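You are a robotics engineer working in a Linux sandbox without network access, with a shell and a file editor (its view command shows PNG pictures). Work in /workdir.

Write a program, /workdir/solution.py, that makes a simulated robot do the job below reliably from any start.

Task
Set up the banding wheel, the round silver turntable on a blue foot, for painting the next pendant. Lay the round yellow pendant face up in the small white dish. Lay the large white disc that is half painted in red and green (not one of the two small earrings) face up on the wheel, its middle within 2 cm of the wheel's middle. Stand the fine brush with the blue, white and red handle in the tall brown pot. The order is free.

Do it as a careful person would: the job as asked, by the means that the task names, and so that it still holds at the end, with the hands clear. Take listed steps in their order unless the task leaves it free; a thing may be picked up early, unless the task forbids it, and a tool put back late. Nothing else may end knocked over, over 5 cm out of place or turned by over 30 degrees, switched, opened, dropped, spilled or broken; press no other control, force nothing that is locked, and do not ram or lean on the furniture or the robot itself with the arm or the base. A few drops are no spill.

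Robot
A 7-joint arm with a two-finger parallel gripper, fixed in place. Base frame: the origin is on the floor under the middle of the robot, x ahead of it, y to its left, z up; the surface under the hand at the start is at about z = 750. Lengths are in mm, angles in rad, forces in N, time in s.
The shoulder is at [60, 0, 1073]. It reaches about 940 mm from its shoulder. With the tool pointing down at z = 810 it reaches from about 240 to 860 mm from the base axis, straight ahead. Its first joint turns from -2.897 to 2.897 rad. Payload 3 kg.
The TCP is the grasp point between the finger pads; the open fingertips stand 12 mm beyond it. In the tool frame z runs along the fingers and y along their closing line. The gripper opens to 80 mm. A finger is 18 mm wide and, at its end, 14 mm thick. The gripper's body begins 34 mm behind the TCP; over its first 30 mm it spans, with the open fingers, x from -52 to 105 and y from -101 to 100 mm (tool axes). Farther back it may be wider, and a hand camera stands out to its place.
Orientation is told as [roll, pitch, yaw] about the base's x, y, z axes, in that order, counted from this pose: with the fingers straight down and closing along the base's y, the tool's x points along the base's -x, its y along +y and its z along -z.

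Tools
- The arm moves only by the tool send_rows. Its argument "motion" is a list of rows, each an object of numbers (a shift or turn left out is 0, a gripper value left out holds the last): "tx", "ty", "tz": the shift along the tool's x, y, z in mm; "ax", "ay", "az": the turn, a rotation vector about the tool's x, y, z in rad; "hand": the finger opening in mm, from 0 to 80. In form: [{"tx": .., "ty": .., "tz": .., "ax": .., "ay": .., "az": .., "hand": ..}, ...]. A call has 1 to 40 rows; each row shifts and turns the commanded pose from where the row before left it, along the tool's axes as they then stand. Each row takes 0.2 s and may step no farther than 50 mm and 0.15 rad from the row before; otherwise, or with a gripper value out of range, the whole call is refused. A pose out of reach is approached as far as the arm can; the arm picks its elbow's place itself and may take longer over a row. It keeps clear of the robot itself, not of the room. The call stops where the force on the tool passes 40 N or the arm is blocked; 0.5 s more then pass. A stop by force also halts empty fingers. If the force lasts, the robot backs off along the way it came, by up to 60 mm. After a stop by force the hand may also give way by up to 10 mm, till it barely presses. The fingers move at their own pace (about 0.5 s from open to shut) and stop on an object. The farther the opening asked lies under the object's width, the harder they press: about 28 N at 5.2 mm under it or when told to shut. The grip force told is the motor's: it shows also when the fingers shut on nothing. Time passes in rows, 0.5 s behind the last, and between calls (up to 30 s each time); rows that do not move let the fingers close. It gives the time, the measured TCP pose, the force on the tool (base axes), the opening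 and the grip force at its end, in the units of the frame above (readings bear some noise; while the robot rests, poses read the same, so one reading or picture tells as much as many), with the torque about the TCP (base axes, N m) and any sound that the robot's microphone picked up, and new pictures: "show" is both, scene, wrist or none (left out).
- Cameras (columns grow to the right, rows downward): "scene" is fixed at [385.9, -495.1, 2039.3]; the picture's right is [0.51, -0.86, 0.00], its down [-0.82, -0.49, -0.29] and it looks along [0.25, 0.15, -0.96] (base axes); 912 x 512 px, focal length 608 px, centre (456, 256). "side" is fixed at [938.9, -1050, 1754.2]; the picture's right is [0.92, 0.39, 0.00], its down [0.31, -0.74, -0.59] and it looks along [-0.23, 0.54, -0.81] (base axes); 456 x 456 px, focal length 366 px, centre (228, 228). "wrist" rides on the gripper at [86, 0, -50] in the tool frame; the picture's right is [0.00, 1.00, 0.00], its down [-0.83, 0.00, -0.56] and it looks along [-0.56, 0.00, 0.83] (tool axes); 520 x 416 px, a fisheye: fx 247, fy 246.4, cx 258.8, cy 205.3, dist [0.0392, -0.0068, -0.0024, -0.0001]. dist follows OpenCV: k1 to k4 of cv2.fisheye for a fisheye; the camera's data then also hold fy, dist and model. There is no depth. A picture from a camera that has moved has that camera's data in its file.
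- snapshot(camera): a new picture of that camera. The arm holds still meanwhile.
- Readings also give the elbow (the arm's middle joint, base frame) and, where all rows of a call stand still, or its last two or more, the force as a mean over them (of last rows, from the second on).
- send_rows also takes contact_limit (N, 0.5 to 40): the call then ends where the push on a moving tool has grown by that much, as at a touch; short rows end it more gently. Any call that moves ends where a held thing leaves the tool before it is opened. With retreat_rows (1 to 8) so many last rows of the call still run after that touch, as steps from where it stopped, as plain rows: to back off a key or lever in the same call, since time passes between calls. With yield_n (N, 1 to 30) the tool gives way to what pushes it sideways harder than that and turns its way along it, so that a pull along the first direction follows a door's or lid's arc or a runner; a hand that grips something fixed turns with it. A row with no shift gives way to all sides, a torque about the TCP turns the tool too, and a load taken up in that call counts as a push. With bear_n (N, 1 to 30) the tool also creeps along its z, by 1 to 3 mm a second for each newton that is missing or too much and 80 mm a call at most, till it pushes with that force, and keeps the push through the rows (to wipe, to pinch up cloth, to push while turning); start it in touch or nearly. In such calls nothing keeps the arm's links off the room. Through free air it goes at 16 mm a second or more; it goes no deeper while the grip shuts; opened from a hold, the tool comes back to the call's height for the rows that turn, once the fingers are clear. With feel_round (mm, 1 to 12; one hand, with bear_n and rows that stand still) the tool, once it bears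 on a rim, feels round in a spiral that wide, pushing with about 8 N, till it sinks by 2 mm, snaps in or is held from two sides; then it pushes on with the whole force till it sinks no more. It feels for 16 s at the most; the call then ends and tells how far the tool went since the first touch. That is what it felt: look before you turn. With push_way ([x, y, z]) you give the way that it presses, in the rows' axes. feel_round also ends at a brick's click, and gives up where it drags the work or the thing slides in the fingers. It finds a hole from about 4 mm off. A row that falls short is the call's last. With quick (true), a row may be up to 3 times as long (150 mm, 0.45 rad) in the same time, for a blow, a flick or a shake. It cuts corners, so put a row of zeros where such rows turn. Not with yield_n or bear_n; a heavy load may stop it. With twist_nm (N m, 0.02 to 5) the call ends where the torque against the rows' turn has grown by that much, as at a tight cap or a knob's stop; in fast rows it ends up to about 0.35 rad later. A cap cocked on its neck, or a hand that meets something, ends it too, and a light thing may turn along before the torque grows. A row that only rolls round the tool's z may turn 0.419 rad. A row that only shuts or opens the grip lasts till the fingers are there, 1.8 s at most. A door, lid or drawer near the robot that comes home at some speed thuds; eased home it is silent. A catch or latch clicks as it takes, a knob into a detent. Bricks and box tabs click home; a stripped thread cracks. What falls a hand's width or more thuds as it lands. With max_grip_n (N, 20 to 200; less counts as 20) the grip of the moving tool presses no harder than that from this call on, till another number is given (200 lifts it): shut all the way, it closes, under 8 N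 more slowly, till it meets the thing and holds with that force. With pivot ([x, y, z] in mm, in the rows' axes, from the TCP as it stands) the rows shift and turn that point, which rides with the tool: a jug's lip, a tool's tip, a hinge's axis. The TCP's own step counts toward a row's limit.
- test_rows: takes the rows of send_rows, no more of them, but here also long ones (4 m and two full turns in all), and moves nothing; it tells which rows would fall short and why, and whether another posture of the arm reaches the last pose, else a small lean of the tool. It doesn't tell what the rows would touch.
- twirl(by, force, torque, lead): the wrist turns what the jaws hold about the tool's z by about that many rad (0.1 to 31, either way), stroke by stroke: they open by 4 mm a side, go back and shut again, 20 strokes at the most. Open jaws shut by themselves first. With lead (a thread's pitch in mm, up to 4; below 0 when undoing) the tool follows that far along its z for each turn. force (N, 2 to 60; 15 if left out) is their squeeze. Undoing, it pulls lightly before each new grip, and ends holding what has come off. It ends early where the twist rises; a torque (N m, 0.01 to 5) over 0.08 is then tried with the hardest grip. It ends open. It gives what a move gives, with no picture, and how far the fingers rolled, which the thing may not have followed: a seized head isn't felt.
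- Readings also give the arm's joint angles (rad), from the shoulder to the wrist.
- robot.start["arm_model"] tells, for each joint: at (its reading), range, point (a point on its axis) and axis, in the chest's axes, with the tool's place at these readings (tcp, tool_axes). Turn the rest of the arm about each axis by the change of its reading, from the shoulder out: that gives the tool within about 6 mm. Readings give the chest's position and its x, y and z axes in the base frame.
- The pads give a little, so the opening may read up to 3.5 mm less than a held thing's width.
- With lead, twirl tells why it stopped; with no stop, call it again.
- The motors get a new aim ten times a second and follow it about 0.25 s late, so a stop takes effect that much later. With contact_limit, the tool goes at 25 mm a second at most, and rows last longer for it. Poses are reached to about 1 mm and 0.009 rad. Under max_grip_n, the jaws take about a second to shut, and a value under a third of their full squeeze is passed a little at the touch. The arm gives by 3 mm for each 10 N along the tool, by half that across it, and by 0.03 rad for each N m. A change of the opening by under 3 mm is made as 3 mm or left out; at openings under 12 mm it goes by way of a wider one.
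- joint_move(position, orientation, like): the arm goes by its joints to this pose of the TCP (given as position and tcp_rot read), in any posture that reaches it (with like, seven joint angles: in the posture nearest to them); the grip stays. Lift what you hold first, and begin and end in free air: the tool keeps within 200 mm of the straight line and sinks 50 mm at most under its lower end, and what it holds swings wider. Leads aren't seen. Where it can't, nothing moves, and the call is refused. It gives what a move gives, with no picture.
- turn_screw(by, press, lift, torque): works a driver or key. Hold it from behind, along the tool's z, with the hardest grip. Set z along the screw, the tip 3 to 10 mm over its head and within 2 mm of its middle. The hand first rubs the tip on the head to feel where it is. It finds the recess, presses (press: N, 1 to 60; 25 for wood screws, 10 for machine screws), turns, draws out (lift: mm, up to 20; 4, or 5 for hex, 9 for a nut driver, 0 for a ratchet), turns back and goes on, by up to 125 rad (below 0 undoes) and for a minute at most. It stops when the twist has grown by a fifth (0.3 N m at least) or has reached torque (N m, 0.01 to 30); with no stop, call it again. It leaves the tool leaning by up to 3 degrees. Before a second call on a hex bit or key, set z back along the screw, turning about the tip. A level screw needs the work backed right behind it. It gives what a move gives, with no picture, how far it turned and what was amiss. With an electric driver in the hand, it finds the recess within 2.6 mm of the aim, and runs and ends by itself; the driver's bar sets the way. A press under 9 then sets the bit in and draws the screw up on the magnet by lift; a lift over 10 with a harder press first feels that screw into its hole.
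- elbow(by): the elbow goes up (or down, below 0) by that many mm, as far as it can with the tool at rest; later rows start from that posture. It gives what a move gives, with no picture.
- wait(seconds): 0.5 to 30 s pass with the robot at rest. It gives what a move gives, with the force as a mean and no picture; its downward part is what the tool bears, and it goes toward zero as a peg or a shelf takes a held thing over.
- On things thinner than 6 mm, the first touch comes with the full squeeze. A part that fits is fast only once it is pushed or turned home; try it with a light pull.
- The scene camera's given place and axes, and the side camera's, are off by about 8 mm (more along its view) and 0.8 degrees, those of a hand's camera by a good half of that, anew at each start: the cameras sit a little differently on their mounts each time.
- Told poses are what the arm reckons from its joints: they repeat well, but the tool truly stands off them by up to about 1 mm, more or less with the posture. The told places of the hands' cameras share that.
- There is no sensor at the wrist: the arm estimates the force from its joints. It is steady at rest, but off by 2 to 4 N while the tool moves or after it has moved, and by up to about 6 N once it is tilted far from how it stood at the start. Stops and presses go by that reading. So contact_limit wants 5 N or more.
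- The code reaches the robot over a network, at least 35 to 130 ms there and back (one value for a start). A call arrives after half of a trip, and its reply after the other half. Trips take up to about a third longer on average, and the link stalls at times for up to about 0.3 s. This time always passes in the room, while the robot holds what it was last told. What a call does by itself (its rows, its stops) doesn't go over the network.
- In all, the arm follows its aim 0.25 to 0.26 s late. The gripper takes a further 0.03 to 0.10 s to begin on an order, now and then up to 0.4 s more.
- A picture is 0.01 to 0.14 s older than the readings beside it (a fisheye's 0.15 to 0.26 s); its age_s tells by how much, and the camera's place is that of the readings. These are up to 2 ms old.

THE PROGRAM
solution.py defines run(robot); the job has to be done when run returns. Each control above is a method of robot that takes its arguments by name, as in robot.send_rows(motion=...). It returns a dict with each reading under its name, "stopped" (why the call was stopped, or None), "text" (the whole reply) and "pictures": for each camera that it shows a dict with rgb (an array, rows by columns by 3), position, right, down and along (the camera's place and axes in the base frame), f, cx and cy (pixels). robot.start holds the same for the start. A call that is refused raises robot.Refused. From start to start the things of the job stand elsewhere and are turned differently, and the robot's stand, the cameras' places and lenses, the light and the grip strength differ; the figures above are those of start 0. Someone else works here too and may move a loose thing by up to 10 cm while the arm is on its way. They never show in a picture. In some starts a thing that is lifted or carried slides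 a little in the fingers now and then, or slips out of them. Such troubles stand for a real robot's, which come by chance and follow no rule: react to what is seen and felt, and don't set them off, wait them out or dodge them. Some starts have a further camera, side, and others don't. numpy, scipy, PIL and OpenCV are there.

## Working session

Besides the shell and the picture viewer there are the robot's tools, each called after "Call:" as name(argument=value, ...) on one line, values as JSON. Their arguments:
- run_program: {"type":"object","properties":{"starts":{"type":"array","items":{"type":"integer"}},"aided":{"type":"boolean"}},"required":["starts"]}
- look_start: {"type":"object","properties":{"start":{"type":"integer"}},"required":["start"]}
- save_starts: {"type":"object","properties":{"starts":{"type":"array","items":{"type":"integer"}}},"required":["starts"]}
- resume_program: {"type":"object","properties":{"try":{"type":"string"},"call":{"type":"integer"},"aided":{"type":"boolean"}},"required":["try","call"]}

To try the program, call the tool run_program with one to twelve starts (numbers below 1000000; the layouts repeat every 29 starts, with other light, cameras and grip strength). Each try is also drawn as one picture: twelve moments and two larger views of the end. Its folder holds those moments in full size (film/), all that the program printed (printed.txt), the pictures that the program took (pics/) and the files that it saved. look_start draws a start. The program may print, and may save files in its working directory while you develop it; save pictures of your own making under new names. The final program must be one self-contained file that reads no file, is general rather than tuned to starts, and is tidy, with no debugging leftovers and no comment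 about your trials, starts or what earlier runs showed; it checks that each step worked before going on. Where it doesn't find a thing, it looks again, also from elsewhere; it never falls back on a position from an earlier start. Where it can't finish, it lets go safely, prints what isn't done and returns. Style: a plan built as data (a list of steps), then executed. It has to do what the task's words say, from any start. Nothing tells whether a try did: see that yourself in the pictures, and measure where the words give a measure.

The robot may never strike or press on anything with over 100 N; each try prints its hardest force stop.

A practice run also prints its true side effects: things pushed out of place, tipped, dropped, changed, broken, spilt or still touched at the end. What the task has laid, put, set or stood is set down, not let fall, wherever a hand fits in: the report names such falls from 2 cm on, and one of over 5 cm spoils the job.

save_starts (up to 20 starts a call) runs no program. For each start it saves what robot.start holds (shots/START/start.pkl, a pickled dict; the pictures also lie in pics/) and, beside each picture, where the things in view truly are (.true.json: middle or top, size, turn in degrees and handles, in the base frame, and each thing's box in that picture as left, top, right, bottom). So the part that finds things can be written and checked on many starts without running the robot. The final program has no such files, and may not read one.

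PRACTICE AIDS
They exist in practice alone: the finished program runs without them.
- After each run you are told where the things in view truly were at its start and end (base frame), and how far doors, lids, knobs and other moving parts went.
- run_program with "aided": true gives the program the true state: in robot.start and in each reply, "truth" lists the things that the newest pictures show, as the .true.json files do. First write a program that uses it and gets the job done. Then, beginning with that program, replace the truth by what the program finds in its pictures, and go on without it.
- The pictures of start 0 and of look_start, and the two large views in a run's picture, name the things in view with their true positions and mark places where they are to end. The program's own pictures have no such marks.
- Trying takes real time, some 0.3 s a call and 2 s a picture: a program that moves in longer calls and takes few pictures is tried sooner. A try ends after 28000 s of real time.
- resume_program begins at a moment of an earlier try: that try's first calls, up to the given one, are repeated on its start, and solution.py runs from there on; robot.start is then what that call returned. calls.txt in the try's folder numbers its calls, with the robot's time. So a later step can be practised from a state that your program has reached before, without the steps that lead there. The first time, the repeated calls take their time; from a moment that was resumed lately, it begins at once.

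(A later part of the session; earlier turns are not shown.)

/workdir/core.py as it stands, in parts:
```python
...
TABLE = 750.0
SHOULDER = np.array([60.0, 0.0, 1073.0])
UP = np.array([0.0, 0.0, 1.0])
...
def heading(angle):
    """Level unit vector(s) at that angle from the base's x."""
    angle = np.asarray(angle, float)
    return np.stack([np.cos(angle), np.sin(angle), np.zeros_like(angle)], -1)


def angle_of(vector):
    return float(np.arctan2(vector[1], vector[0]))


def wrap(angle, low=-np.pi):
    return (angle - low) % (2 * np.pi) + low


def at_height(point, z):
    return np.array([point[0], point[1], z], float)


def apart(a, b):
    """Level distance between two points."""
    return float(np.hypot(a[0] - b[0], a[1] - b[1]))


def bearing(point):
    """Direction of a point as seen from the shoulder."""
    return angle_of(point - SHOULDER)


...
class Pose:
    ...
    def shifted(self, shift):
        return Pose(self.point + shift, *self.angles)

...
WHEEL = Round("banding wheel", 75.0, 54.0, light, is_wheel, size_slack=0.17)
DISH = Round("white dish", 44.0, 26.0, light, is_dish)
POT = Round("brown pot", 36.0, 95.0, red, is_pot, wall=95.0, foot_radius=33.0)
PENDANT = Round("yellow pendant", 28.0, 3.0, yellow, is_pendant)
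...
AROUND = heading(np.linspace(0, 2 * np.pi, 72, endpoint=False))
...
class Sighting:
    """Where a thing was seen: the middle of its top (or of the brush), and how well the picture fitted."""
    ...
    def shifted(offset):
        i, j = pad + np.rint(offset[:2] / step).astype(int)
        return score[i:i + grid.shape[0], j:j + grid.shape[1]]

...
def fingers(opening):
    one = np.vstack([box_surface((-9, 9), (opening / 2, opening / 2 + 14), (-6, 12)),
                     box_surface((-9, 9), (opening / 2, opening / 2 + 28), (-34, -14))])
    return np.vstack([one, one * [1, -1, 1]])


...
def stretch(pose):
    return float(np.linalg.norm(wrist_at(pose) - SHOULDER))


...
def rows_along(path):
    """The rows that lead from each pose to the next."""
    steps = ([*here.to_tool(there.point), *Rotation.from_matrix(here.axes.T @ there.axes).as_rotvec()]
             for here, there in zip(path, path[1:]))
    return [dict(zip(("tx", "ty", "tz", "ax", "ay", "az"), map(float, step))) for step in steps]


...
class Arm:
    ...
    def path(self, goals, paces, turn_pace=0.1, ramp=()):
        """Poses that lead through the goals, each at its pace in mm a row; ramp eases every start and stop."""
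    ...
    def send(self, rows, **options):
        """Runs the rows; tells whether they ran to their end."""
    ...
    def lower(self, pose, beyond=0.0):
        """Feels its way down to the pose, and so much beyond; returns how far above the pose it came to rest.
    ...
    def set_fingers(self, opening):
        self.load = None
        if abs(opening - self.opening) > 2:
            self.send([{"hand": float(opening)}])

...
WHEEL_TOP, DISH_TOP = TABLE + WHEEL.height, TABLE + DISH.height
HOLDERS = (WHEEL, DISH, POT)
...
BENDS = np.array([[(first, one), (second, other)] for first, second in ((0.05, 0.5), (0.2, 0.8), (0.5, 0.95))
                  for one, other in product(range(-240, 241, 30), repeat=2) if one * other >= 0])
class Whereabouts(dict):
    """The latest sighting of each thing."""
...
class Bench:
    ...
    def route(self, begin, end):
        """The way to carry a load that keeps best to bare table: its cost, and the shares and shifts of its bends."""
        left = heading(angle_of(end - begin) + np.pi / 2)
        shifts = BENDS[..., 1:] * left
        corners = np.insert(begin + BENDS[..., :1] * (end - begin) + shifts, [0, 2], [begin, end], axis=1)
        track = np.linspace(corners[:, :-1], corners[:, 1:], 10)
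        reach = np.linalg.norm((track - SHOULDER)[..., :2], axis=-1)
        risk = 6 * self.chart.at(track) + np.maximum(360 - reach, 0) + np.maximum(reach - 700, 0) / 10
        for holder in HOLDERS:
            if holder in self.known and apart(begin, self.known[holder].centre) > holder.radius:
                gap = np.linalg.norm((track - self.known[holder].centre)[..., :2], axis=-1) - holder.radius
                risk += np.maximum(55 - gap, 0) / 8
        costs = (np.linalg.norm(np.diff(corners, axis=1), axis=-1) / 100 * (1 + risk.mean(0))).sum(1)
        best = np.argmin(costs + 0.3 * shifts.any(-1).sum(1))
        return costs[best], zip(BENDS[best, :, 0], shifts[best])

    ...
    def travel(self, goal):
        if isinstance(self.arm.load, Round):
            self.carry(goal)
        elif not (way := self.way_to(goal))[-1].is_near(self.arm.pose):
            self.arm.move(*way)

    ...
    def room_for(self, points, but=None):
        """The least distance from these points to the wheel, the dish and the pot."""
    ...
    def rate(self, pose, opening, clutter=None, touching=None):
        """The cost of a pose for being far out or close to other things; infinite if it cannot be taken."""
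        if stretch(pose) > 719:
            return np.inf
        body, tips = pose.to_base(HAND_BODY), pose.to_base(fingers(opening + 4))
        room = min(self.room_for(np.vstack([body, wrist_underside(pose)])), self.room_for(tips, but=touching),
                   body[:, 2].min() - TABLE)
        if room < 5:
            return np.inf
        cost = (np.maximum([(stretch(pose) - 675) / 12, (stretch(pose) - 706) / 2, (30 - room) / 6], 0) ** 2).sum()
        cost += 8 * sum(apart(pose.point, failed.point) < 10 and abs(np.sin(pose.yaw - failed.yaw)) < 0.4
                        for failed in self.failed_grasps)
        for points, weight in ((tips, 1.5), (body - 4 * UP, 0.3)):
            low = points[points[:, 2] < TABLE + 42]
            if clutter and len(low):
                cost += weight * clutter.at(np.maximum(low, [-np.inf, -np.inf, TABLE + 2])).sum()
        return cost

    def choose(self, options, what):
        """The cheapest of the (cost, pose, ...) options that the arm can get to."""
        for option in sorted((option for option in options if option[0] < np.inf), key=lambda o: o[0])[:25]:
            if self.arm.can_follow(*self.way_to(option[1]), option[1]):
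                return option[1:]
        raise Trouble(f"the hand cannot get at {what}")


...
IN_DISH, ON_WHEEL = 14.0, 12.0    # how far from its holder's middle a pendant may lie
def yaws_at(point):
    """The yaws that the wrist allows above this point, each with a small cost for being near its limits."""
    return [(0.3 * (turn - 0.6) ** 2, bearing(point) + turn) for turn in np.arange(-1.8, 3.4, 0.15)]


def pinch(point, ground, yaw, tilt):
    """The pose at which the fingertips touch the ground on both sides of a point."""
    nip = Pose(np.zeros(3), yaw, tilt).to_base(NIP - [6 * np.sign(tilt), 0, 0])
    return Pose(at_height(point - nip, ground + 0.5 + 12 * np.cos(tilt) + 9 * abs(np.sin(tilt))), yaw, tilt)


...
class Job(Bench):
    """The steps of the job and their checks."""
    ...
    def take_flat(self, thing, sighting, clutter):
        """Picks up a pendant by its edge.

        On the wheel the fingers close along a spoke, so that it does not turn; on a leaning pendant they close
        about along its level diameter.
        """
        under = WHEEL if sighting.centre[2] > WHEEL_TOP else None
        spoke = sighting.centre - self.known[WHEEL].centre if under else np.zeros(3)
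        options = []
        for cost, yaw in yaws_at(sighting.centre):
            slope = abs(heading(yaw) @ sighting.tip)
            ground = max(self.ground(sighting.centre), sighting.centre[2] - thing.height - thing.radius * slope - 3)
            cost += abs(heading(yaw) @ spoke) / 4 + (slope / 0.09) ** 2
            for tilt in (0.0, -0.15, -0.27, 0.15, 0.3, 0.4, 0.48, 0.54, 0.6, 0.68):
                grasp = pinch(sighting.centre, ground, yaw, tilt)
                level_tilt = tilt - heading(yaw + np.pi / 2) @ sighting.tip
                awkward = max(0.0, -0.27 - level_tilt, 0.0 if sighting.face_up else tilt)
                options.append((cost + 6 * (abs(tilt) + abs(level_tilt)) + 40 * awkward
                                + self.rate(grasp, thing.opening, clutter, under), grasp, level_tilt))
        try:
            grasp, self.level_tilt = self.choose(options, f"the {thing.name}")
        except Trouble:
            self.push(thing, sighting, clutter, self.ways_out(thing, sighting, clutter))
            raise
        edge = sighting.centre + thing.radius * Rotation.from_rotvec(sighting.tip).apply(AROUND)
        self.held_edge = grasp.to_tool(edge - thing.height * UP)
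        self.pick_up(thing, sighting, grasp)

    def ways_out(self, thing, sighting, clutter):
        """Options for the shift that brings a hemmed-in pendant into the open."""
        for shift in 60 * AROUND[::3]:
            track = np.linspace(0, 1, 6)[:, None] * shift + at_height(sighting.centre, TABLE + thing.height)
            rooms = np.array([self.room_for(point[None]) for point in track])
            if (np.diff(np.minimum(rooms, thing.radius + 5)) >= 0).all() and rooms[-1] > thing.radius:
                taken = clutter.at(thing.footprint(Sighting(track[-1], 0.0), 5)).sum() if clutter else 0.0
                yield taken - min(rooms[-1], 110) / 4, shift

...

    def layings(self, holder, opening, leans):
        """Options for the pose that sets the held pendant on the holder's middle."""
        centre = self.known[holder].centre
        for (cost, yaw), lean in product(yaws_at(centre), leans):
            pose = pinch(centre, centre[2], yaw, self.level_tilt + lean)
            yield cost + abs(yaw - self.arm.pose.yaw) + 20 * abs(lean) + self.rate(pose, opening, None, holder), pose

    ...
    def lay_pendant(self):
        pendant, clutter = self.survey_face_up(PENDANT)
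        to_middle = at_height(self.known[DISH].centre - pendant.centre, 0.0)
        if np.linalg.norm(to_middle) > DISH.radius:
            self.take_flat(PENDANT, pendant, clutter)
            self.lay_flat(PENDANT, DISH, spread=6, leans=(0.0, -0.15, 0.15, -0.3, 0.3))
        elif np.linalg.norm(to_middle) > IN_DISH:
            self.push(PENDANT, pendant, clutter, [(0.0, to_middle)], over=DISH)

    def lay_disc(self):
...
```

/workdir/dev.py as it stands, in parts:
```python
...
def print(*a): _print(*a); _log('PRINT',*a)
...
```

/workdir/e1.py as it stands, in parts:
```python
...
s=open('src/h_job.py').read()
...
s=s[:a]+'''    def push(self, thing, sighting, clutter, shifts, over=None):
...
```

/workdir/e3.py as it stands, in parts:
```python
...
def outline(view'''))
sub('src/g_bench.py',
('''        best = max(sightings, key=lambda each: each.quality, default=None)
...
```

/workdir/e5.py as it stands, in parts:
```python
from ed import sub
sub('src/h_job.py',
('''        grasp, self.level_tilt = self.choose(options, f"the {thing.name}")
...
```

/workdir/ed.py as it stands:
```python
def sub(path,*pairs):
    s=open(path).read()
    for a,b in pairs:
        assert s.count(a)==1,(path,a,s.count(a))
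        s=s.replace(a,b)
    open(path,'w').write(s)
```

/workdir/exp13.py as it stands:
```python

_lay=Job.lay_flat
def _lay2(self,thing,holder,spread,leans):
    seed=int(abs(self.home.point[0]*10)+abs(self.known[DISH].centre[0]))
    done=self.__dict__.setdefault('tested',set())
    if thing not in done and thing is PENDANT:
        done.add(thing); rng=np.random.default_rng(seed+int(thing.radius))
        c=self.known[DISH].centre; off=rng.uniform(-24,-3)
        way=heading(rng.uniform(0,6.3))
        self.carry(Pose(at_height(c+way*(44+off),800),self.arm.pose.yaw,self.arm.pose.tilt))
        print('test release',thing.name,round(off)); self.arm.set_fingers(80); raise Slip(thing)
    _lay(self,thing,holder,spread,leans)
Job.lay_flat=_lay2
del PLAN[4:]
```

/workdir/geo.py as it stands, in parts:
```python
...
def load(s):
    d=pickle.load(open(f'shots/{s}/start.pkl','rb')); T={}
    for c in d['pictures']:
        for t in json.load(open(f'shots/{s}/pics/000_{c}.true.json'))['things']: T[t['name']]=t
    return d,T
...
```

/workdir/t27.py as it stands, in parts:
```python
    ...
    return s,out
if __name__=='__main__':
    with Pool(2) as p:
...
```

```bash
cd /workdir; for s in 140 137; do echo == $s; awk '/left the fingers/{f=1} f' runs/055_start$s/log.txt | grep -v '^LOOK' | cut -c1-150 | head -44; done
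```

```text
== 140
PRINT Again (lay the yellow pendant in the dish): the yellow pendant left the fingers
  t 53.0 10  [654.3 438.7 877.7] [138.  -0.] w 79.9 0.1 F [2.4, 0.4, -0.3]   q3 0.585
  t 57.8 21  [636.6 424.7 893.9] [-0.  0.] w 79.9 0.0 F [3.1, 0.6, 2.0]   q3 0.185
 spot yellow pendant (array([649.7, 434. , 771.2]), 0.99, '', array([ 0.27, -0.66,  0.  ]))
 spot yellow pendant (array([649.5, 434.3, 771.4]), 0.93, '', array([ 0.22, -0.69,  0.  ]))
  t 64.6 13  [638.3 425.6 895.4] [-74.   0.] w 79.9 0.1 F [1.3, -1.1, 0.7]   q3 -0.04
 spot yellow pendant (array([647.6, 441.7, 777.2]), 0.97, '', array([-0.94, -0.41,  0.  ]))
  t 72.3 24  [638.3 426.6 895.2] [80.  0.] w 79.9 0.1 F [1.3, -0.1, 1.8]   q3 0.428
 spot yellow pendant (array([653.7, 433.7, 768.3]), 0.99, '', array([ 0.55, -0.19,  0.  ]))
PRINT Again (lay the yellow pendant in the dish): the hand cannot get at the yellow pendant
  t 79.1 14  [640.3 426.4 895.6] [-0.  0.] w 79.9 0.0 F [1.4, 0.4, 2.1]   q3 0.185
 spot yellow pendant (array([649.6, 434.3, 771.3]), 0.93, '', array([ 0.27, -0.66,  0.  ]))
 spot yellow pendant (array([649.5, 434.2, 771.5]), 0.93, '', array([ 0.27, -0.66,  0.  ]))
  t 86.1 13  [639.5 426.8 894.1] [-75.   0.] w 79.9 0.1 F [1.9, 1.3, 0.8]   q3 -0.045
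 spot yellow pendant (array([648. , 441.8, 777. ]), 0.98, '', array([-0.94, -0.38,  0.  ]))
  t 94.1 24  [639.3 426.7 894.4] [80.  0.] w 79.9 0.0 F [1.2, -0.3, 1.5]   q3 0.428
 spot yellow pendant (array([653.7, 433.4, 768.6]), 0.97, '', array([ 0.55, -0.22,  0.  ]))
PRINT Again (lay the yellow pendant in the dish): the hand cannot get at the yellow pendant
  t 101.3 14  [640.3 425.4 894.3] [ 0. -0.] w 79.9 0.2 F [2.0, -0.4, 3.1]   q3 0.185
 spot yellow pendant (array([649.7, 434.3, 771.4]), 0.92, '', array([ 0.27, -0.66,  0.  ]))
 spot yellow pendant (array([649.3, 434.2, 771.9]), 0.92, '', array([ 0.27, -0.69,  0.  ]))
  t 108.5 13  [639.7 426.4 894.9] [-75.   0.] w 79.9 0.2 F [1.5, 0.6, 2.9]   q3 -0.049
 spot yellow pendant (array([652.5, 435.2, 767.3]), 0.98, '', array([ 0.38, -0.36,  0.  ]))
  t 116.5 24  [639.9 426.3 895.4] [80.  0.] w 79.9 0.1 F [-0.5, 1.0, 2.0]   q3 0.424
 spot yellow pendant (array([654. , 433.1, 769.1]), 0.99, '', array([ 0.58, -0.19,  0.  ]))
PRINT Again (lay the yellow pendant in the dish): the hand cannot get at the yellow pendant
  t 123.4 14  [639.8 426.1 894.1] [-0.  0.] w 79.9 0.1 F [1.2, -1.5, 1.7]   q3 0.18
 spot yellow pendant (array([649.6, 434.6, 770.9]), 0.93, '', array([ 0.22, -0.66,  0.  ]))
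 spot yellow pendant (array([648.6, 433.9, 772.4]), 0.94, '', array([ 0.27, -0.72,  0.  ]))
  t 130.6 13  [638.6 426.3 895.4] [-74.   0.] w 79.9 0.0 F [1.0, 0.5, 2.9]   q3 -0.047
 spot yellow pendant (array([652.6, 435.4, 767.3]), 0.98, '', array([ 0.38, -0.36,  0.  ]))
  t 138.3 24  [638.7 425.6 895.1] [80.  0.] w 79.9 0.0 F [1.2, 0.2, 1.8]   q3 0.424
 spot yellow pendant (array([653.8, 433.3, 768.7]), 0.98, '', array([ 0.55, -0.22,  0.  ]))
PRINT Again (lay the yellow pendant in the dish): the hand cannot get at the yellow pendant
  t 145.1 14  [640.6 426.8 895.4] [-1.  0.] w 79.9 0.0 F [1.9, -1.5, 3.1]   q3 0.178
 spot yellow pendant (array([649.5, 434.1, 771.4]), 0.95, '', array([ 0.27, -0.66,  0.  ]))
 spot yellow pendant (array([649.6, 434.3, 771.2]), 0.93, '', array([ 0.25, -0.66,  0.  ]))
  t 152.1 13  [639.  425.8 894.9] [-74.  -0.] w 79.9 0.1 F [1.3, -0.4, 2.0]   q3 -0.051
 spot yellow pendant (array([647.9, 441.9, 777.1]), 0.99, '', array([-0.96, -0.36,  0.  ]))
  t 159.9 24  [639.4 425.4 895.9] [80.  0.] w 79.9 0.0 F [1.4, 0.1, 2.0]   q3 0.424
 spot yellow pendant (array([653.4, 433.2, 769. ]), 0.98, '', array([ 0.55, -0.25,  0.  ]))
PRINT Again (lay the yellow pendant in the dish): the hand cannot get at the yellow pendant
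  t 167.0 14  [639.8 426.2 894.3] [-0. -0.] w 79.9 0.1 F [1.7, 0.3, 1.7]   q3 0.182
 spot yellow pendant (array([649.3, 433.9, 771.8]), 0.92, '', array([ 0.27, -0.69,  0.  ]))
== 137
PRINT Again (lay the yellow pendant in the dish): the yellow pendant left the fingers
  t 51.6 10  [642.8 356.  876.8] [94.  0.] w 10.0 0.1 F [-0.6, 1.0, 1.5]   q3 0.511
  t 52.8 1  [642.8 356.  876.9] [94.  0.] w 79.8 0.0 F [-0.7, 0.9, 1.6]   q3 0.511
  t 56.3 15  [624.2 344.4 895.7] [-0.  0.] w 79.8 0.0 F [0.1, -1.0, 2.8]   q3 0.234
 spot yellow pendant (array([632.8, 353.2, 770.6]), 0.95, '', array([ 0.28, -0.63,  0.  ]))
 spot yellow pendant (array([634.6, 352.7, 769.2]), 0.95, '', array([ 0.5 , -0.38,  0.  ]))
  t 63.3 13  [621.4 345.3 894.6] [-75.   0.] w 79.8 0.0 F [0.0, 0.8, 1.6]   q3 0.007
 spot yellow pendant (array([631.8, 361.2, 777.2]), 0.98, '', array([-0.99, -0.33,  0.  ]))
  t 71.1 24  [621.4 346.  895.1] [80.  0.] w 79.8 0.1 F [0.2, -0.1, 1.0]   q3 0.475
 spot yellow pendant (array([637.4, 351.6, 768.8]), 0.94, '', array([ 0.6 , -0.06,  0.  ]))
PRINT Again (lay the yellow pendant in the dish): the hand cannot get at the yellow pendant
  t 77.9 14  [622.9 345.6 894.8] [ 0. -0.] w 79.8 0.0 F [0.1, -0.3, 0.9]   q3 0.223
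 spot yellow pendant (array([633.3, 353.5, 770.2]), 0.97, '', array([ 0.27, -0.61,  0.  ]))
 spot yellow pendant (array([633.3, 353.5, 770.1]), 0.98, '', array([ 0.27, -0.61,  0.  ]))
  t 85.1 13  [621.3 346.1 894.8] [-74.  -0.] w 79.8 0.1 F [0.4, 0.2, 1.4]   q3 -0.003
 spot yellow pendant (array([635.9, 354.5, 767.3]), 0.91, '', array([ 0.41, -0.33,  0.  ]))
  t 93.0 24  [621.5 346.3 894.7] [80. -0.] w 79.8 0.0 F [0.0, 1.0, 1.5]   q3 0.466
 spot yellow pendant (array([637.7, 351.8, 768.6]), 0.91, '', array([0.6 , 0.03, 0.  ]))
PRINT Again (lay the yellow pendant in the dish): the hand cannot get at the yellow pendant
  t 100.4 14  [623.7 346.1 895.6] [-0. -0.] w 79.8 0.1 F [0.2, 1.2, 0.5]   q3 0.215
 spot yellow pendant (array([633.2, 353.5, 770. ]), 0.95, '', array([ 0.28, -0.6 ,  0.  ]))
 spot yellow pendant (array([635.1, 353.3, 768. ]), 0.95, '', array([ 0.44, -0.38,  0.  ]))
  t 107.8 13  [621.4 346.7 894.9] [-74.   0.] w 79.8 0.0 F [-0.5, 0.1, 1.9]   q3 -0.01
 spot yellow pendant (array([636.2, 354.5, 766.9]), 0.91, '', array([ 0.38, -0.33,  0.  ]))
  t 115.7 24  [621.3 346.2 894.7] [80.  0.] w 79.8 0.1 F [1.1, 1.2, 3.4]   q3 0.48
 spot yellow pendant (array([637.6, 351.6, 768.8]), 0.94, '', array([ 0.6 , -0.06,  0.  ]))
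PRINT Again (lay the yellow pendant in the dish): the hand cannot get at the yellow pendant
  t 122.7 14  [623.5 346.  895.3] [-0.  0.] w 79.8 0.0 F [-0.2, 0.9, 1.4]   q3 0.234
 spot yellow pendant (array([633. , 353.4, 770.1]), 0.94, '', array([ 0.28, -0.6 ,  0.  ]))
 spot yellow pendant (array([634.8, 353.1, 768.4]), 0.95, '', array([ 0.47, -0.38,  0.  ]))
  t 129.9 13  [621.2 346.4 894.6] [-74.   0.] w 79.8 0.1 F [1.1, 1.6, 0.9]   q3 0.003
 spot yellow pendant (array([635.9, 354.5, 767.3]), 0.91, '', array([ 0.41, -0.33,  0.  ]))
  t 137.7 24  [621.2 346.3 894.8] [80.  0.] w 79.8 0.0 F [-0.2, 1.2, 2.5]   q3 0.466
 spot yellow pendant (array([637.5, 351.6, 769. ]), 0.95, '', array([ 0.6 , -0.08,  0.  ]))
PRINT Again (lay the yellow pendant in the dish): the hand cannot get at the yellow pendant
  t 144.7 14  [622.9 345.6 895.1] [ 0. -0.] w 79.8 0.0 F [0.7, 1.6, 0.9]   q3 0.22
 spot yellow pendant (array([633. , 353.6, 770.4]), 0.95, '', array([ 0.25, -0.63,  0.  ]))
 spot yellow pendant (array([635.1, 353.3, 768.3]), 0.95, '', array([ 0.44, -0.38,  0.  ]))
  t 151.7 13  [621.4 346.  895.4] [-75.   0.] w 79.8 0.1 F [0.2, 1.7, 1.3]   q3 -0.007
 spot yellow pendant (array([635.7, 354.7, 767.4]), 0.94, '', array([ 0.41, -0.33,  0.  ]))
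  t 159.6 24  [621.  346.3 894.7] [80.  0.] w 79.8 0.0 F [0.6, 0.7, 1.3]   q3 0.463
 spot yellow pendant (array([637.5, 351.3, 769.7]), 0.93, '', array([ 0.63, -0.08,  0.  ]))
PRINT Again (lay the yellow pendant in the dish): the hand cannot get at the yellow pendant
  t 166.7 14  [623.3 345.5 895.4] [-0. -0.] w 79.8 0.0 F [-0.6, 1.9, 0.3]   q3 0.213
```

```bash
cd /workdir; cat > t40.py <<'EOF'
import sys, importlib, numpy as np
import core as C
from core import *
def mk(dish,pot,wheel):
    j=Job.__new__(Job); j.known=Whereabouts({DISH:Sighting(np.array([*dish,776.]),1),POT:Sighting(np.array([*pot,845.]),1),WHEEL:Sighting(np.array([*wheel,804.]),1)}); j.failed_grasps=[]
    return j
def grasp_cost(j,s,thing=PENDANT,tilts=(0.0,-0.15,-0.27,0.15,0.3,0.4,0.48,0.54,0.6,0.68),opening=74,step=0.15):
    best=(np.inf,)
    for turn in np.arange(-1.8,3.4,step):
        yaw=bearing(s.centre)+turn
        slope=abs(heading(yaw)@s.tip)
        if slope>0.3: continue
        ground=max(TABLE,s.centre[2]-3-28*slope-3)
        for tilt in tilts:
            c=j.rate(pinch(s.centre,ground,yaw,tilt),opening)+(slope/0.09)**2+6*abs(tilt)
            if c<best[0]: best=(round(c),round(turn,1),tilt)
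    return best
if __name__=='__main__':
  for dish,pot,wheel in (((681,490),(750,377),(403,629)),((667,407),(738,323),(332,629)),((715,-220),(589,-219),(630,210))):
    j=mk(dish,pot,wheel); a0=angle_of(np.subtract(pot,dish)); print(dish,pot,round(apart(dish,pot)))
    for name,d,z,t in (('lean',61,767,.53),('flat',74,753,0),('flat',90,753,0)):
      for tilts,op in (((0.0,-0.15,-0.27,0.15,0.3,0.4,0.48,0.54,0.6,0.68),74),((0.0,-0.15,-0.27,0.15,0.3,0.4,0.48,0.54,0.6,0.68,0.8,0.9),64)):
        row=[]
        for a in range(-180,180,15):
            w=heading(a0+np.radians(a)); c=np.array([*dish,z])+d*w
            if apart(c,pot)<62: row.append('  .'); continue
            b=grasp_cost(j,Sighting(c,1,tip=t*np.cross(UP,w)),tilts=tilts,opening=op)
            row.append('%3d'%b[0] if b[0]<1e3 else '  X')
        print(name,d,op,''.join(row))
EOF
python3 t40.py
```

```text
(681, 490) (750, 377) 132
lean 61 74  18  8  4  4  3  2  7 14  X 25  X  X  X  X 33  X  X  X 42 24 23  X  X 60
lean 61 64  18  9  6  6  4  4  9 16  X 29  X  X  X  X 33  X  X  X 42 24 23  X  X 62
flat 74 74  22  7  2  2  2  1  3  7 15 18  X  X  .  X  X  X  X  X  X  X  X  X  X  X
flat 74 64  22  7  3  3  2  2  3  7 15 18  X  X  .  X  X  X  X  X  X  X  X  X  X  X
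flat 90 74  13  3  1  1  1  1  1  2  5 15  X  .  .  .  X  X  X  X  X  X  X  X 72  X
flat 90 64  13  3  1  1  1  1  1  2  5 14  X  .  .  .  X  X  X  X  X  X  X  X 72 75
(667, 407) (738, 323) 110
lean 61 74   2  3  2  2  2  3  9 19  X  X  X  .  .  .  X  X  X  X 16  8  6  5  3  2
lean 61 64   4  4  4  3  3  4 12 22  X  X  X  .  .  .  X  X  X  X 18  8  6  7  5  3
flat 74 74   2  2  1  1  1  1  3  6 19  X  .  .  .  .  .  X  X 21 22 15 10  6  3  1
flat 74 64   3  3  2  2  2  2  3  6 19  X  .  .  .  .  .  X  X 21 22 15 10  6  3  2
flat 90 74   1  1  1  1  1  1  1  2  6  X  .  .  .  .  .  X  X 48 21 19 13  9  4  1
flat 90 64   1  1  1  1  1  1  1  2  6  X  .  .  .  .  .  X  X 48 21 19 13  9  4  1
(715, -220) (589, -219) 126
lean 61 74   2  4  3  3  3  3  8 18  X  X  X  X  X  X  X  X  X 18  9  2  3  2  3  2
lean 61 64   4  6  5  4  4  4  9 15  X  X  X  X  X  X  X  X  X 16 10  3  4  3  4  4
flat 74 74   3  3  2  2  2  1  3  6 16  X  X  .  .  .  X  X 16  7  3  1  3  3  3  3
flat 74 64   3  3  2  2  3  2  3  6 16  X  X  .  .  .  X  X 16  7  3  2  3  3  3  3
flat 90 74   6  4  2  1  1  1  1  2  4 16  X  .  .  .  X 14  5  1  1  1  3  5  6  7
flat 90 64   6  4  2  1  1  1  1  2  4 14  X  .  .  .  X 13  5  1  1  1  3  5  6  7
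```

```bash
cd /workdir; cat > t41.py <<'EOF'
from t40 import *
def ways(j,s,L):
    for shift in L*AROUND[::3]:
        track=np.linspace(0,1,6)[:,None]*shift+at_height(s.centre,753)
        rooms=np.array([j.room_for(p[None]) for p in track])
        if rooms.min()>=min(rooms[0],28)-1 and rooms[-1]>28: yield -min(rooms[-1],110)/4,shift
def push(j,s,shifts,level,over,tilts,back=20):
    best=(np.inf,)
    for sc,shift in shifts:
        way=angle_of(shift)
        for k,tilt in product(range(4),tilts):
            yaw=wrap(way+k*np.pi/2,bearing(s.centre)-2.35)
            if not -1.8<yaw-bearing(s.centre)<3.4: continue
            first=pinch(s.centre-(28+back)*heading(way),level,yaw,tilt); last=first.shifted(shift+8*heading(way))
            c=sc+6*abs(tilt)+j.rate(first,0,None,over)+j.rate(last,0,None,over)
            if c<best[0]: best=(c,shift)
    return best
for dish,pot,wheel in (((681,490),(750,377),(403,629)),((667,407),(738,323),(332,629)),((715,-220),(589,-219),(630,210))):
    j=mk(dish,pot,wheel); a0=angle_of(np.subtract(pot,dish)); print(dish,pot,round(apart(dish,pot)))
    for name,d,z,t in (('lean',61,767,.53),('flat',74,753,0),('flat',90,753,0)):
        rows=[[],[],[]]
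        for a in range(-180,180,15):
            w=heading(a0+np.radians(a)); c=np.array([*dish,z])+d*w; s=Sighting(c,1,tip=t*np.cross(UP,w))
            if apart(c,pot)<62: [r.append('  .') for r in rows]; continue
            if grasp_cost(j,s)[0]<1e3: [r.append('  g') for r in rows]; continue
            for r,b in zip(rows,(push(j,s,ways(j,s,50),750,None,(0,.3,.6,-.27)),push(j,s,ways(j,s,50),750,None,(0,.3,.6,-.27),back=16),push(j,s,[(0,20*w)],777,DISH,(0,.3,.6,-.27),back=16) if t else (np.inf,))):
                if b[0]<1e3: r.append('  P' if grasp_cost(j,Sighting(at_height(c+b[1],753),1))[0]<1e3 else '  p')
                else: r.append('  X')
        for r in rows[:3 if t else 2]: print(name,d,''.join(r))
EOF
time python3 t41.py
```

```text
(681, 490) (750, 377) 132
lean 61   g  g  g  g  g  g  g  g  X  g  X  X  X  X  g  X  X  X  g  g  g  X  X  g
lean 61   g  g  g  g  g  g  g  g  X  g  X  X  X  X  g  X  X  X  g  g  g  X  X  g
lean 61   g  g  g  g  g  g  g  g  P  g  p  X  p  p  g  p  X  X  g  g  g  p  P  g
flat 74   g  g  g  g  g  g  g  g  g  g  X  X  .  X  X  X  X  X  X  X  X  X  X  X
flat 74   g  g  g  g  g  g  g  g  g  g  X  X  .  X  X  X  X  X  X  X  X  X  X  X
flat 90   g  g  g  g  g  g  g  g  g  g  X  .  .  .  X  X  X  X  X  X  X  X  g  p
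flat 90   g  g  g  g  g  g  g  g  g  g  X  .  .  .  X  X  X  X  X  X  X  X  g  p
(667, 407) (738, 323) 110
lean 61   g  g  g  g  g  g  g  g  X  X  X  .  .  .  X  X  X  X  g  g  g  g  g  g
lean 61   g  g  g  g  g  g  g  g  X  X  X  .  .  .  X  X  X  X  g  g  g  g  g  g
lean 61   g  g  g  g  g  g  g  g  P  p  p  .  .  .  p  X  X  P  g  g  g  g  g  g
flat 74   g  g  g  g  g  g  g  g  g  X  .  .  .  .  .  X  X  g  g  g  g  g  g  g
flat 74   g  g  g  g  g  g  g  g  g  X  .  .  .  .  .  X  X  g  g  g  g  g  g  g
flat 90   g  g  g  g  g  g  g  g  g  X  .  .  .  .  .  X  X  g  g  g  g  g  g  g
flat 90   g  g  g  g  g  g  g  g  g  X  .  .  .  .  .  X  X  g  g  g  g  g  g  g
(715, -220) (589, -219) 126
lean 61   g  g  g  g  g  g  g  g  X  X  X  X  X  X  X  X  X  g  g  g  g  g  g  g
lean 61   g  g  g  g  g  g  g  g  X  X  X  X  X  X  X  X  X  g  g  g  g  g  g  g
lean 61   g  g  g  g  g  g  g  g  P  P  p  X  p  p  p  p  P  g  g  g  g  g  g  g
flat 74   g  g  g  g  g  g  g  g  g  X  X  .  .  .  X  X  g  g  g  g  g  g  g  g
flat 74   g  g  g  g  g  g  g  g  g  X  X  .  .  .  X  X  g  g  g  g  g  g  g  g
flat 90   g  g  g  g  g  g  g  g  g  g  X  .  .  .  X  g  g  g  g  g  g  g  g  g
flat 90   g  g  g  g  g  g  g  g  g  g  X  .  .  .  X  g  g  g  g  g  g  g  g  g
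real	0m26.485s
user	0m26.591s
sys	0m0.068s
```

```bash
cd /workdir; ls shots/0 shots/0/pics | head -20; python3 -c "
import json;d=json.load(open('shots/0/pics/000_scene.true.json'));print(str(d)[:700])"
```

```text
shots/0:
pics
start.pkl

shots/0/pics:
000_scene.json
000_scene.png
000_scene.true.json
000_side.json
000_side.png
000_side.true.json
000_wrist.json
000_wrist.png
000_wrist.true.json
{'time_s': 0.0, 'things': [{'name': 'yellow pendant', 'centre': [655.0, 236.0, 805.0], 'size': [56.0, 56.0, 3.0], 'yaw': 12.0, 'tilt': 0, 'foot_top_z': [804.0, 807.0], 'box': [221, 143, 247, 166]}, {'name': 'mixing dish', 'centre': [701.0, -107.0, 763.0], 'size': [88.0, 86.0, 26.0], 'yaw': 32.0, 'tilt': 0, 'foot_top_z': [750.0, 776.0], 'box': [356, 198, 396, 235]}, {'name': 'half-painted pendant', 'centre': [532.0, -430.0, 751.0], 'size': [66.0, 66.0, 3.0], 'yaw': 31.0, 'tilt': 0, 'foot_top_z': [750.0, 753.0], 'box': [447, 341, 478, 373]}, {'name': 'banding wheel top', 'top': [630.0, 210.0, 804.0], 'size': [104.0, 104.0], 'yaw': -90.0}, {'name': 'fine paint brush', 'centre': [636.0, -470.0, 
```

```bash
cd /workdir; cat > t42.py <<'EOF'
from t40 import *
import json,glob
def route(self, begin, end, margin):
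    left = heading(angle_of(end - begin) + np.pi / 2)
    shifts = BENDS[..., 1:] * left
    corners = np.insert(begin + BENDS[..., :1] * (end - begin) + shifts, [0, 2], [begin, end], axis=1)
    track = np.linspace(corners[:, :-1], corners[:, 1:], 10)
    reach = np.linalg.norm((track - SHOULDER)[..., :2], axis=-1)
    risk = 0.3+np.maximum(360 - reach, 0) + np.maximum(reach - 700, 0) / 10
    for holder in HOLDERS:
        if holder in self.known and apart(begin, self.known[holder].centre) > holder.radius:
            gap = np.linalg.norm((track - self.known[holder].centre)[..., :2], axis=-1) - holder.radius
            risk += np.maximum((margin if holder is POT else 55) - gap, 0) / 8
    costs = (np.linalg.norm(np.diff(corners, axis=1), axis=-1) / 100 * (1 + risk.mean(0))).sum(1)
    best = np.argmin(costs + 0.3 * shifts.any(-1).sum(1))
    return corners[best]
for s in range(29):
    T={}
    for f in glob.glob(f'shots/{s}/pics/*.true.json'):
        for x in json.load(open(f))['things']: T[x['name']]=x.get('centre') or x.get('top')
    try: j=mk(T['mixing dish'][:2],T['brush pot'][:2],T['banding wheel top'][:2]); p=np.array(T['yellow pendant'])
    except KeyError: continue
    d=j.known[DISH].centre; a0=angle_of(j.known[POT].centre-d); out=[]
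    for m in (55,100,125):
        c=route(j,p,d,m); pts=np.linspace(c[:-1],c[1:],60).transpose(1,0,2).reshape(-1,3); k=np.argmin(np.abs(np.linalg.norm((pts-d)[:,:2],axis=1)-70))
        out.append((round(np.degrees(wrap(angle_of(pts[k]-d)-a0))),round(np.linalg.norm(np.diff(c,axis=0),axis=1).sum()),round(min(apart(q,j.known[POT].centre) for q in pts))))
    print(s,round(apart(d,j.known[POT].centre)),round(apart(d,SHOULDER)),out)
EOF
python3 t42.py
```

```text
0 245 650 [(-150, 347, 245), (-150, 347, 245), (-150, 347, 245)]
1 200 723 [(-105, 292, 200), (-105, 292, 200), (-105, 292, 200)]
2 170 703 [(-143, 371, 170), (-143, 371, 170), (-143, 371, 170)]
3 197 716 [(-113, 397, 197), (-113, 397, 197), (-113, 397, 197)]
4 187 722 [(-92, 309, 187), (-92, 309, 187), (-92, 309, 187)]
5 232 722 [(-146, 319, 232), (-146, 319, 232), (-146, 319, 232)]
6 140 646 [(-96, 394, 140), (-96, 394, 140), (-134, 422, 140)]
7 138 705 [(-180, 440, 138), (-180, 440, 138), (-180, 440, 138)]
8 127 608 [(-174, 208, 127), (-174, 208, 127), (-174, 208, 127)]
9 173 517 [(88, 363, 173), (88, 363, 173), (88, 363, 173)]
10 207 702 [(-133, 339, 207), (-133, 339, 207), (-133, 339, 207)]
11 173 642 [(-124, 424, 173), (-124, 424, 173), (-124, 424, 173)]
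12 171 726 [(-91, 320, 171), (-91, 320, 171), (-91, 320, 171)]
13 170 680 [(-179, 255, 170), (-179, 255, 170), (-179, 255, 170)]
14 134 721 [(-96, 338, 134), (-96, 338, 134), (-96, 338, 134)]
15 288 735 [(-127, 253, 288), (-127, 253, 288), (-127, 253, 288)]
16 305 646 [(-148, 232, 305), (-148, 232, 305), (-148, 232, 305)]
17 152 672 [(-141, 295, 152), (-141, 295, 152), (-141, 295, 152)]
18 152 776 [(-104, 400, 152), (-104, 400, 152), (-104, 400, 152)]
19 398 668 [(-142, 122, 398), (-142, 122, 398), (-142, 122, 398)]
20 141 704 [(-176, 354, 141), (-176, 354, 141), (-176, 354, 141)]
21 110 731 [(-131, 422, 110), (-131, 422, 110), (-148, 405, 110)]
22 157 529 [(86, 419, 157), (86, 419, 157), (86, 419, 157)]
23 126 691 [(-73, 424, 121), (-109, 450, 126), (-109, 450, 126)]
24 132 791 [(-99, 396, 132), (-99, 396, 132), (-99, 396, 132)]
25 153 700 [(-173, 387, 153), (-173, 387, 153), (-173, 387, 153)]
26 143 751 [(-151, 421, 143), (-151, 421, 143), (-151, 421, 143)]
27 275 691 [(-139, 297, 275), (-139, 297, 275), (-139, 297, 275)]
28 156 651 [(-93, 330, 156), (-93, 330, 156), (-93, 330, 156)]
```

```bash
cd /workdir; cat > e1.py <<'EOF'
from ed import sub
s=open('src/h_job.py').read()
a=s.index('    def ways_out(self'); b=s.index('    def layings(self')
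s=s[:a]+'''    def push_into_dish(self, pendant):
        """Pushes a pendant that has come to rest on the dish's rim inward with the shut fingers."""
        centre = self.known[DISH].centre
        outward = heading(angle_of(pendant.centre - centre))
        options = []
        for (cost, yaw), tilt in product(yaws_at(centre), (0.0, 0.3)):
            stroke = [pinch(point + (PENDANT.radius + room) * outward, DISH_TOP + 1, yaw, tilt)
                      for point, room in ((pendant.centre, 20), (centre, 10))]
            cost += 6 * tilt + 10 * abs(np.sin(2 * (yaw - angle_of(outward))))
            options.append((cost + sum(self.rate(pose, 0, None, DISH) for pose in stroke), *stroke))
        first, last = self.choose(options, "the dish's rim")
        self.travel(first)
        self.arm.set_fingers(0)
        if self.arm.lower(first) < 3:
            self.arm.send(rows_along(self.arm.path([last], 4.0)), contact_limit=8)

'''+s[b:]
open('src/h_job.py','w').write(s)
sub('src/h_job.py',
('''        try:
            grasp, self.level_tilt = self.choose(options, f"the {thing.name}")
        except Trouble:
            self.push(thing, sighting, clutter, self.ways_out(thing, sighting, clutter))
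            raise
''','''        grasp, self.level_tilt = self.choose(options, f"the {thing.name}")
'''),
('''        to_middle = at_height(self.known[DISH].centre - pendant.centre, 0.0)
        if np.linalg.norm(to_middle) > DISH.radius:
''','''        off_middle = apart(pendant.centre, self.known[DISH].centre)
        if off_middle > DISH.radius:
'''),
('''        elif np.linalg.norm(to_middle) > IN_DISH:
            self.push(PENDANT, pendant, clutter, [(0.0, to_middle)], over=DISH)
''','''        elif off_middle > IN_DISH:
            self.push_into_dish(pendant)
'''))
sub('src/g_bench.py',
('risk += np.maximum(55 - gap, 0) / 8','risk += np.maximum(max(55, holder.height + 10) - gap, 0) / 8'))
EOF
python3 e1.py; sh mk.sh
cat core.py exp13.py dev.py > solution.py; python3 -c "import solution"
```

```text
(no output)
```

Call:
run_program(starts=[0,1,4,8,13,19], aided=true)

```text
start 0: the program ran to its end; ended at 93 s after 38 calls; force stops 0; side effects: none; picture: runs/056_start0/film.png
truly, at the start (base frame, mm): yellow pendant middle [655.0, 236.0, 805.0], turned 12.0 degrees; mixing dish middle [701.0, -107.0, 763.0], turned 32.0 degrees; half-painted pendant middle [532.0, -430.0, 751.0], turned 31.0 degrees; banding wheel top top [630.0, 210.0, 804.0], turned -90.0 degrees; fine paint brush middle [636.0, -470.0, 753.0], turned 117.0 degrees; brush pot middle [608.0, -334.0, 797.0], turned 69.0 degrees; bangle stand middle [1022.0, -740.0, 865.0], turned -90.0 degrees
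truly, at the end (base frame, mm): yellow pendant middle [701.0, -107.0, 755.0], turned 8.0 degrees; mixing dish middle [701.0, -107.0, 763.0], turned 32.0 degrees; half-painted pendant middle [532.0, -430.0, 751.0], turned 31.0 degrees; banding wheel top top [630.0, 210.0, 804.0], turned -93.0 degrees; fine paint brush middle [636.0, -470.0, 753.0], turned 117.0 degrees; brush pot middle [608.0, -334.0, 797.0], turned 69.0 degrees; bangle stand middle [1022.0, -740.0, 865.0], turned -90.0 degrees
truly, parts that move: banding wheel turns from 0 (shut) to 360 (open) degrees: 0 at the start, -3.2 to 0 on the way, -2.7 at the end
test release yellow pendant -5
Again (lay the yellow pendant in the dish): the yellow pendant left the fingers

start 1: the program ran to its end; ended at 113 s after 47 calls; force stops 0; side effects: none; picture: runs/056_start1/film.png
truly, at the start (base frame, mm): yellow pendant middle [402.0, 654.0, 805.0], turned -116.0 degrees; mixing dish middle [608.0, 471.0, 763.0], turned -30.0 degrees; half-painted pendant middle [722.0, 361.0, 751.0], turned 96.0 degrees; banding wheel top top [403.0, 629.0, 804.0], turned -45.0 degrees; fine paint brush middle [888.0, 153.0, 753.0], turned 162.0 degrees; brush pot middle [603.0, 271.0, 797.0], turned 102.0 degrees; bangle stand middle [1352.0, 235.0, 865.0], turned -45.0 degrees
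truly, at the end (base frame, mm): yellow pendant middle [608.0, 471.0, 755.0], turned -56.0 degrees; mixing dish middle [608.0, 470.0, 763.0], turned -30.0 degrees; half-painted pendant middle [722.0, 361.0, 751.0], turned 96.0 degrees; banding wheel top top [403.0, 629.0, 804.0], turned -46.0 degrees; fine paint brush middle [888.0, 153.0, 753.0], turned 162.0 degrees; brush pot middle [603.0, 271.0, 797.0], turned 102.0 degrees; bangle stand middle [1352.0, 235.0, 865.0], turned -45.0 degrees
truly, parts that move: banding wheel turns from 0 (shut) to 360 (open) degrees: 0 at the start, -1 to 0 on the way, -1 at the end
test release yellow pendant -5
Again (lay the yellow pendant in the dish): the yellow pendant left the fingers

start 4: the program ran to its end; ended at 75 s after 32 calls; force stops 0; side effects: none; picture: runs/056_start4/film.png
truly, at the start (base frame, mm): yellow pendant middle [346.0, 643.0, 805.0], turned -101.0 degrees; mixing dish middle [597.0, 482.0, 763.0], turned -175.0 degrees; half-painted pendant middle [764.0, 72.0, 751.0], turned -129.0 degrees; banding wheel top top [332.0, 629.0, 804.0], turned -45.0 degrees; fine paint brush middle [818.0, 153.0, 753.0], turned 162.0 degrees; brush pot middle [580.0, 296.0, 797.0], turned -64.0 degrees; bangle stand middle [1322.0, 239.0, 865.0], turned -44.0 degrees; pencil middle [219.0, 601.0, 754.0], turned -41.0 degrees; banding wheel middle [332.0, 629.0, 798.0], turned to 0.0 degrees (shut 0.0, open 360.0); banding wheel base middle [332.0, 629.0, 768.0], turned -45.0 degrees
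truly, at the end (base frame, mm): yellow pendant middle [596.0, 483.0, 755.0], turned -102.0 degrees; mixing dish middle [597.0, 482.0, 763.0], turned -175.0 degrees; half-painted pendant middle [764.0, 72.0, 751.0], turned -129.0 degrees; banding wheel top top [332.0, 629.0, 804.0], turned -45.0 degrees; fine paint brush middle [818.0, 153.0, 753.0], turned 162.0 degrees; brush pot middle [580.0, 296.0, 797.0], turned -64.0 degrees; bangle stand middle [1322.0, 239.0, 865.0], turned -44.0 degrees; pencil middle [219.0, 601.0, 754.0], turned -41.0 degrees; banding wheel middle [332.0, 629.0, 798.0], turned to 0.2 degrees (shut 0.0, open 360.0); banding wheel base middle [332.0, 629.0, 768.0], turned -45.0 degrees
truly, parts that move: banding wheel turns from 0 (shut) to 360 (open) degrees: 0 at the start, 0 to 0.3 on the way, 0.2 at the end
test release yellow pendant -14
Again (lay the yellow pendant in the dish): the yellow pendant left the fingers

start 8: the program ran to its end; ended at 90 s after 38 calls; force stops 0; side effects: none; picture: runs/056_start8/film.png
truly, at the start (base frame, mm): yellow pendant middle [608.0, 197.0, 805.0], turned -75.0 degrees; mixing dish middle [668.0, 0.0, 763.0], turned -170.0 degrees; half-painted pendant middle [527.0, -446.0, 751.0], turned -135.0 degrees; banding wheel top top [630.0, 210.0, 804.0], turned -90.0 degrees; fine paint brush middle [636.0, -470.0, 753.0], turned 117.0 degrees; brush pot middle [693.0, -125.0, 797.0], turned 105.0 degrees; bangle stand middle [1048.0, -777.0, 865.0], turned -75.0 degrees; flat paint brush middle [555.0, -15.0, 754.0], turned -98.0 degrees; resin brush middle [588.0, -15.0, 753.0], turned -94.0 degrees
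truly, at the end (base frame, mm): yellow pendant middle [668.0, 0.0, 755.0], turned -74.0 degrees; mixing dish middle [668.0, 0.0, 763.0], turned -170.0 degrees; half-painted pendant middle [527.0, -446.0, 751.0], turned -135.0 degrees; banding wheel top top [630.0, 210.0, 804.0], turned -90.0 degrees; fine paint brush middle [636.0, -470.0, 753.0], turned 117.0 degrees; brush pot middle [693.0, -125.0, 797.0], turned 105.0 degrees; bangle stand middle [1048.0, -777.0, 865.0], turned -75.0 degrees; flat paint brush middle [555.0, -15.0, 754.0], turned -98.0 degrees; resin brush middle [588.0, -15.0, 753.0], turned -94.0 degrees
truly, parts that move: banding wheel turns from 0 (shut) to 360 (open) degrees: -0 at the start, -0.2 to 0.1 on the way, -0.2 at the end
test release yellow pendant -11
Again (lay the yellow pendant in the dish): the yellow pendant left the fingers

start 13: the program ran to its end; ended at 74 s after 32 calls; force stops 0; side effects: none; picture: runs/056_start13/film.png
truly, at the start (base frame, mm): yellow pendant middle [266.0, 655.0, 805.0], turned -10.0 degrees; mixing dish middle [486.0, 530.0, 763.0], turned 143.0 degrees; half-painted pendant middle [649.0, 146.0, 751.0], turned -43.0 degrees; banding wheel top top [297.0, 665.0, 804.0], turned -45.0 degrees; fine paint brush middle [782.0, 188.0, 753.0], turned 162.0 degrees; brush pot middle [632.0, 443.0, 797.0], turned -132.0 degrees; bangle stand middle [1309.0, 257.0, 865.0], turned -61.0 degrees
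truly, at the end (base frame, mm): yellow pendant middle [486.0, 530.0, 755.0], turned -8.0 degrees; mixing dish middle [486.0, 530.0, 763.0], turned 143.0 degrees; half-painted pendant middle [649.0, 146.0, 751.0], turned -43.0 degrees; banding wheel top top [297.0, 665.0, 804.0], turned -38.0 degrees; fine paint brush middle [782.0, 188.0, 753.0], turned 162.0 degrees; brush pot middle [632.0, 443.0, 797.0], turned -132.0 degrees; bangle stand middle [1309.0, 257.0, 865.0], turned -61.0 degrees
truly, parts that move: banding wheel turns from 0 (shut) to 360 (open) degrees: -0 at the start, -0.4 to 7.1 on the way, 7.1 at the end
test release yellow pendant -13
Again (lay the yellow pendant in the dish): the yellow pendant left the fingers

start 19: the program ran to its end; ended at 280 s after 89 calls; force stops 0; side effects: none; picture: runs/056_start19/film.png
truly, at the start (base frame, mm): yellow pendant middle [382.0, 561.0, 805.0], turned -89.0 degrees; mixing dish middle [490.0, 511.0, 763.0], turned -136.0 degrees; half-painted pendant middle [643.0, 394.0, 751.0], turned -30.0 degrees; banding wheel top top [367.0, 594.0, 804.0], turned -45.0 degrees; fine paint brush middle [853.0, 118.0, 753.0], turned 162.0 degrees; brush pot middle [671.0, 157.0, 797.0], turned 38.0 degrees; bangle stand middle [1317.0, 200.0, 865.0], turned -45.0 degrees
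truly, at the end (base frame, mm): yellow pendant middle [446.0, 480.0, 768.0], turned -86.0 degrees; mixing dish middle [490.0, 511.0, 763.0], turned -136.0 degrees; half-painted pendant middle [643.0, 394.0, 751.0], turned -30.0 degrees; banding wheel top top [368.0, 594.0, 804.0], turned -45.0 degrees; fine paint brush middle [853.0, 118.0, 753.0], turned 162.0 degrees; brush pot middle [671.0, 157.0, 797.0], turned 38.0 degrees; bangle stand middle [1317.0, 200.0, 865.0], turned -45.0 degrees
truly, parts that move: banding wheel turns from 0 (shut) to 360 (open) degrees: -0 at the start, -0.4 to -0 on the way, -0.4 at the end
test release yellow pendant -10
Again (lay the yellow pendant in the dish): the yellow pendant left the fingers
Again (lay the yellow pendant in the dish): the hand cannot get at the yellow pendant
Again (lay the yellow pendant in the dish): the hand cannot get at the yellow pendant
Again (lay the yellow pendant in the dish): the hand cannot get at the yellow pendant
Again (lay the yellow pendant in the dish): the hand cannot get at the yellow pendant
Again (lay the yellow pendant in the dish): the hand cannot get at the yellow pendant
Again (lay the yellow pendant in the dish): the hand cannot get at the yellow pendant
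Again (lay the yellow pendant in the dish): the hand cannot get at the yellow pendant
Again (lay the yellow pendant in the dish): the hand cannot get at the yellow pendant
Again (lay the yellow pendant in the dish): the hand cannot get at the yellow pendant
Again (lay the yellow pendant in the dish): the hand cannot get at the yellow pendant
Again (lay the yellow pendant in the dish): the hand cannot get at the yellow pendant
Not done: lay the yellow pendant in the dish
```

```bash
cd /workdir; cat > e1.py <<'EOF'
from ed import sub
sub('src/g_bench.py',
('''        if room < 5:
            return np.inf
        cost = (np.maximum([(stretch(pose) - 675) / 12, (stretch(pose) - 706) / 2, (30 - room) / 6], 0) ** 2).sum()
''','''        if room < 1:
            return np.inf
        strains = [(stretch(pose) - 675) / 12, (stretch(pose) - 706) / 2, (30 - room) / 6, 5 * (5 - room)]
        cost = (np.maximum(strains, 0) ** 2).sum()
'''))
EOF
python3 e1.py; sh mk.sh
cat core.py exp13.py dev.py > solution.py; python3 -c "import solution"; grep -n "spot yellow" runs/056_start19/log.txt | sed -n 6,12p
```

```text
39: spot yellow pendant (array([444.3, 480.7, 769.8]), 0.99, '', array([ 0.27, -0.58,  0.  ]))
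42: spot yellow pendant (array([445.4, 479.3, 770.1]), 0.98, '', array([ 0.41, -0.5 ,  0.  ]))
46: spot yellow pendant (array([444.1, 479.6, 770. ]), 0.95, '', array([ 0.25, -0.61,  0.  ]))
47: spot yellow pendant (array([443.9, 479.3, 770.5]), 0.98, '', array([ 0.28, -0.6 ,  0.  ]))
50: spot yellow pendant (array([444.9, 483.4, 770.2]), 0.99, '', array([-0.55, -0.33,  0.  ]))
53: spot yellow pendant (array([445. , 478.9, 770.2]), 0.98, '', array([ 0.38, -0.52,  0.  ]))
57: spot yellow pendant (array([444. , 479.5, 770.1]), 0.97, '', array([ 0.25, -0.61,  0.  ]))
```

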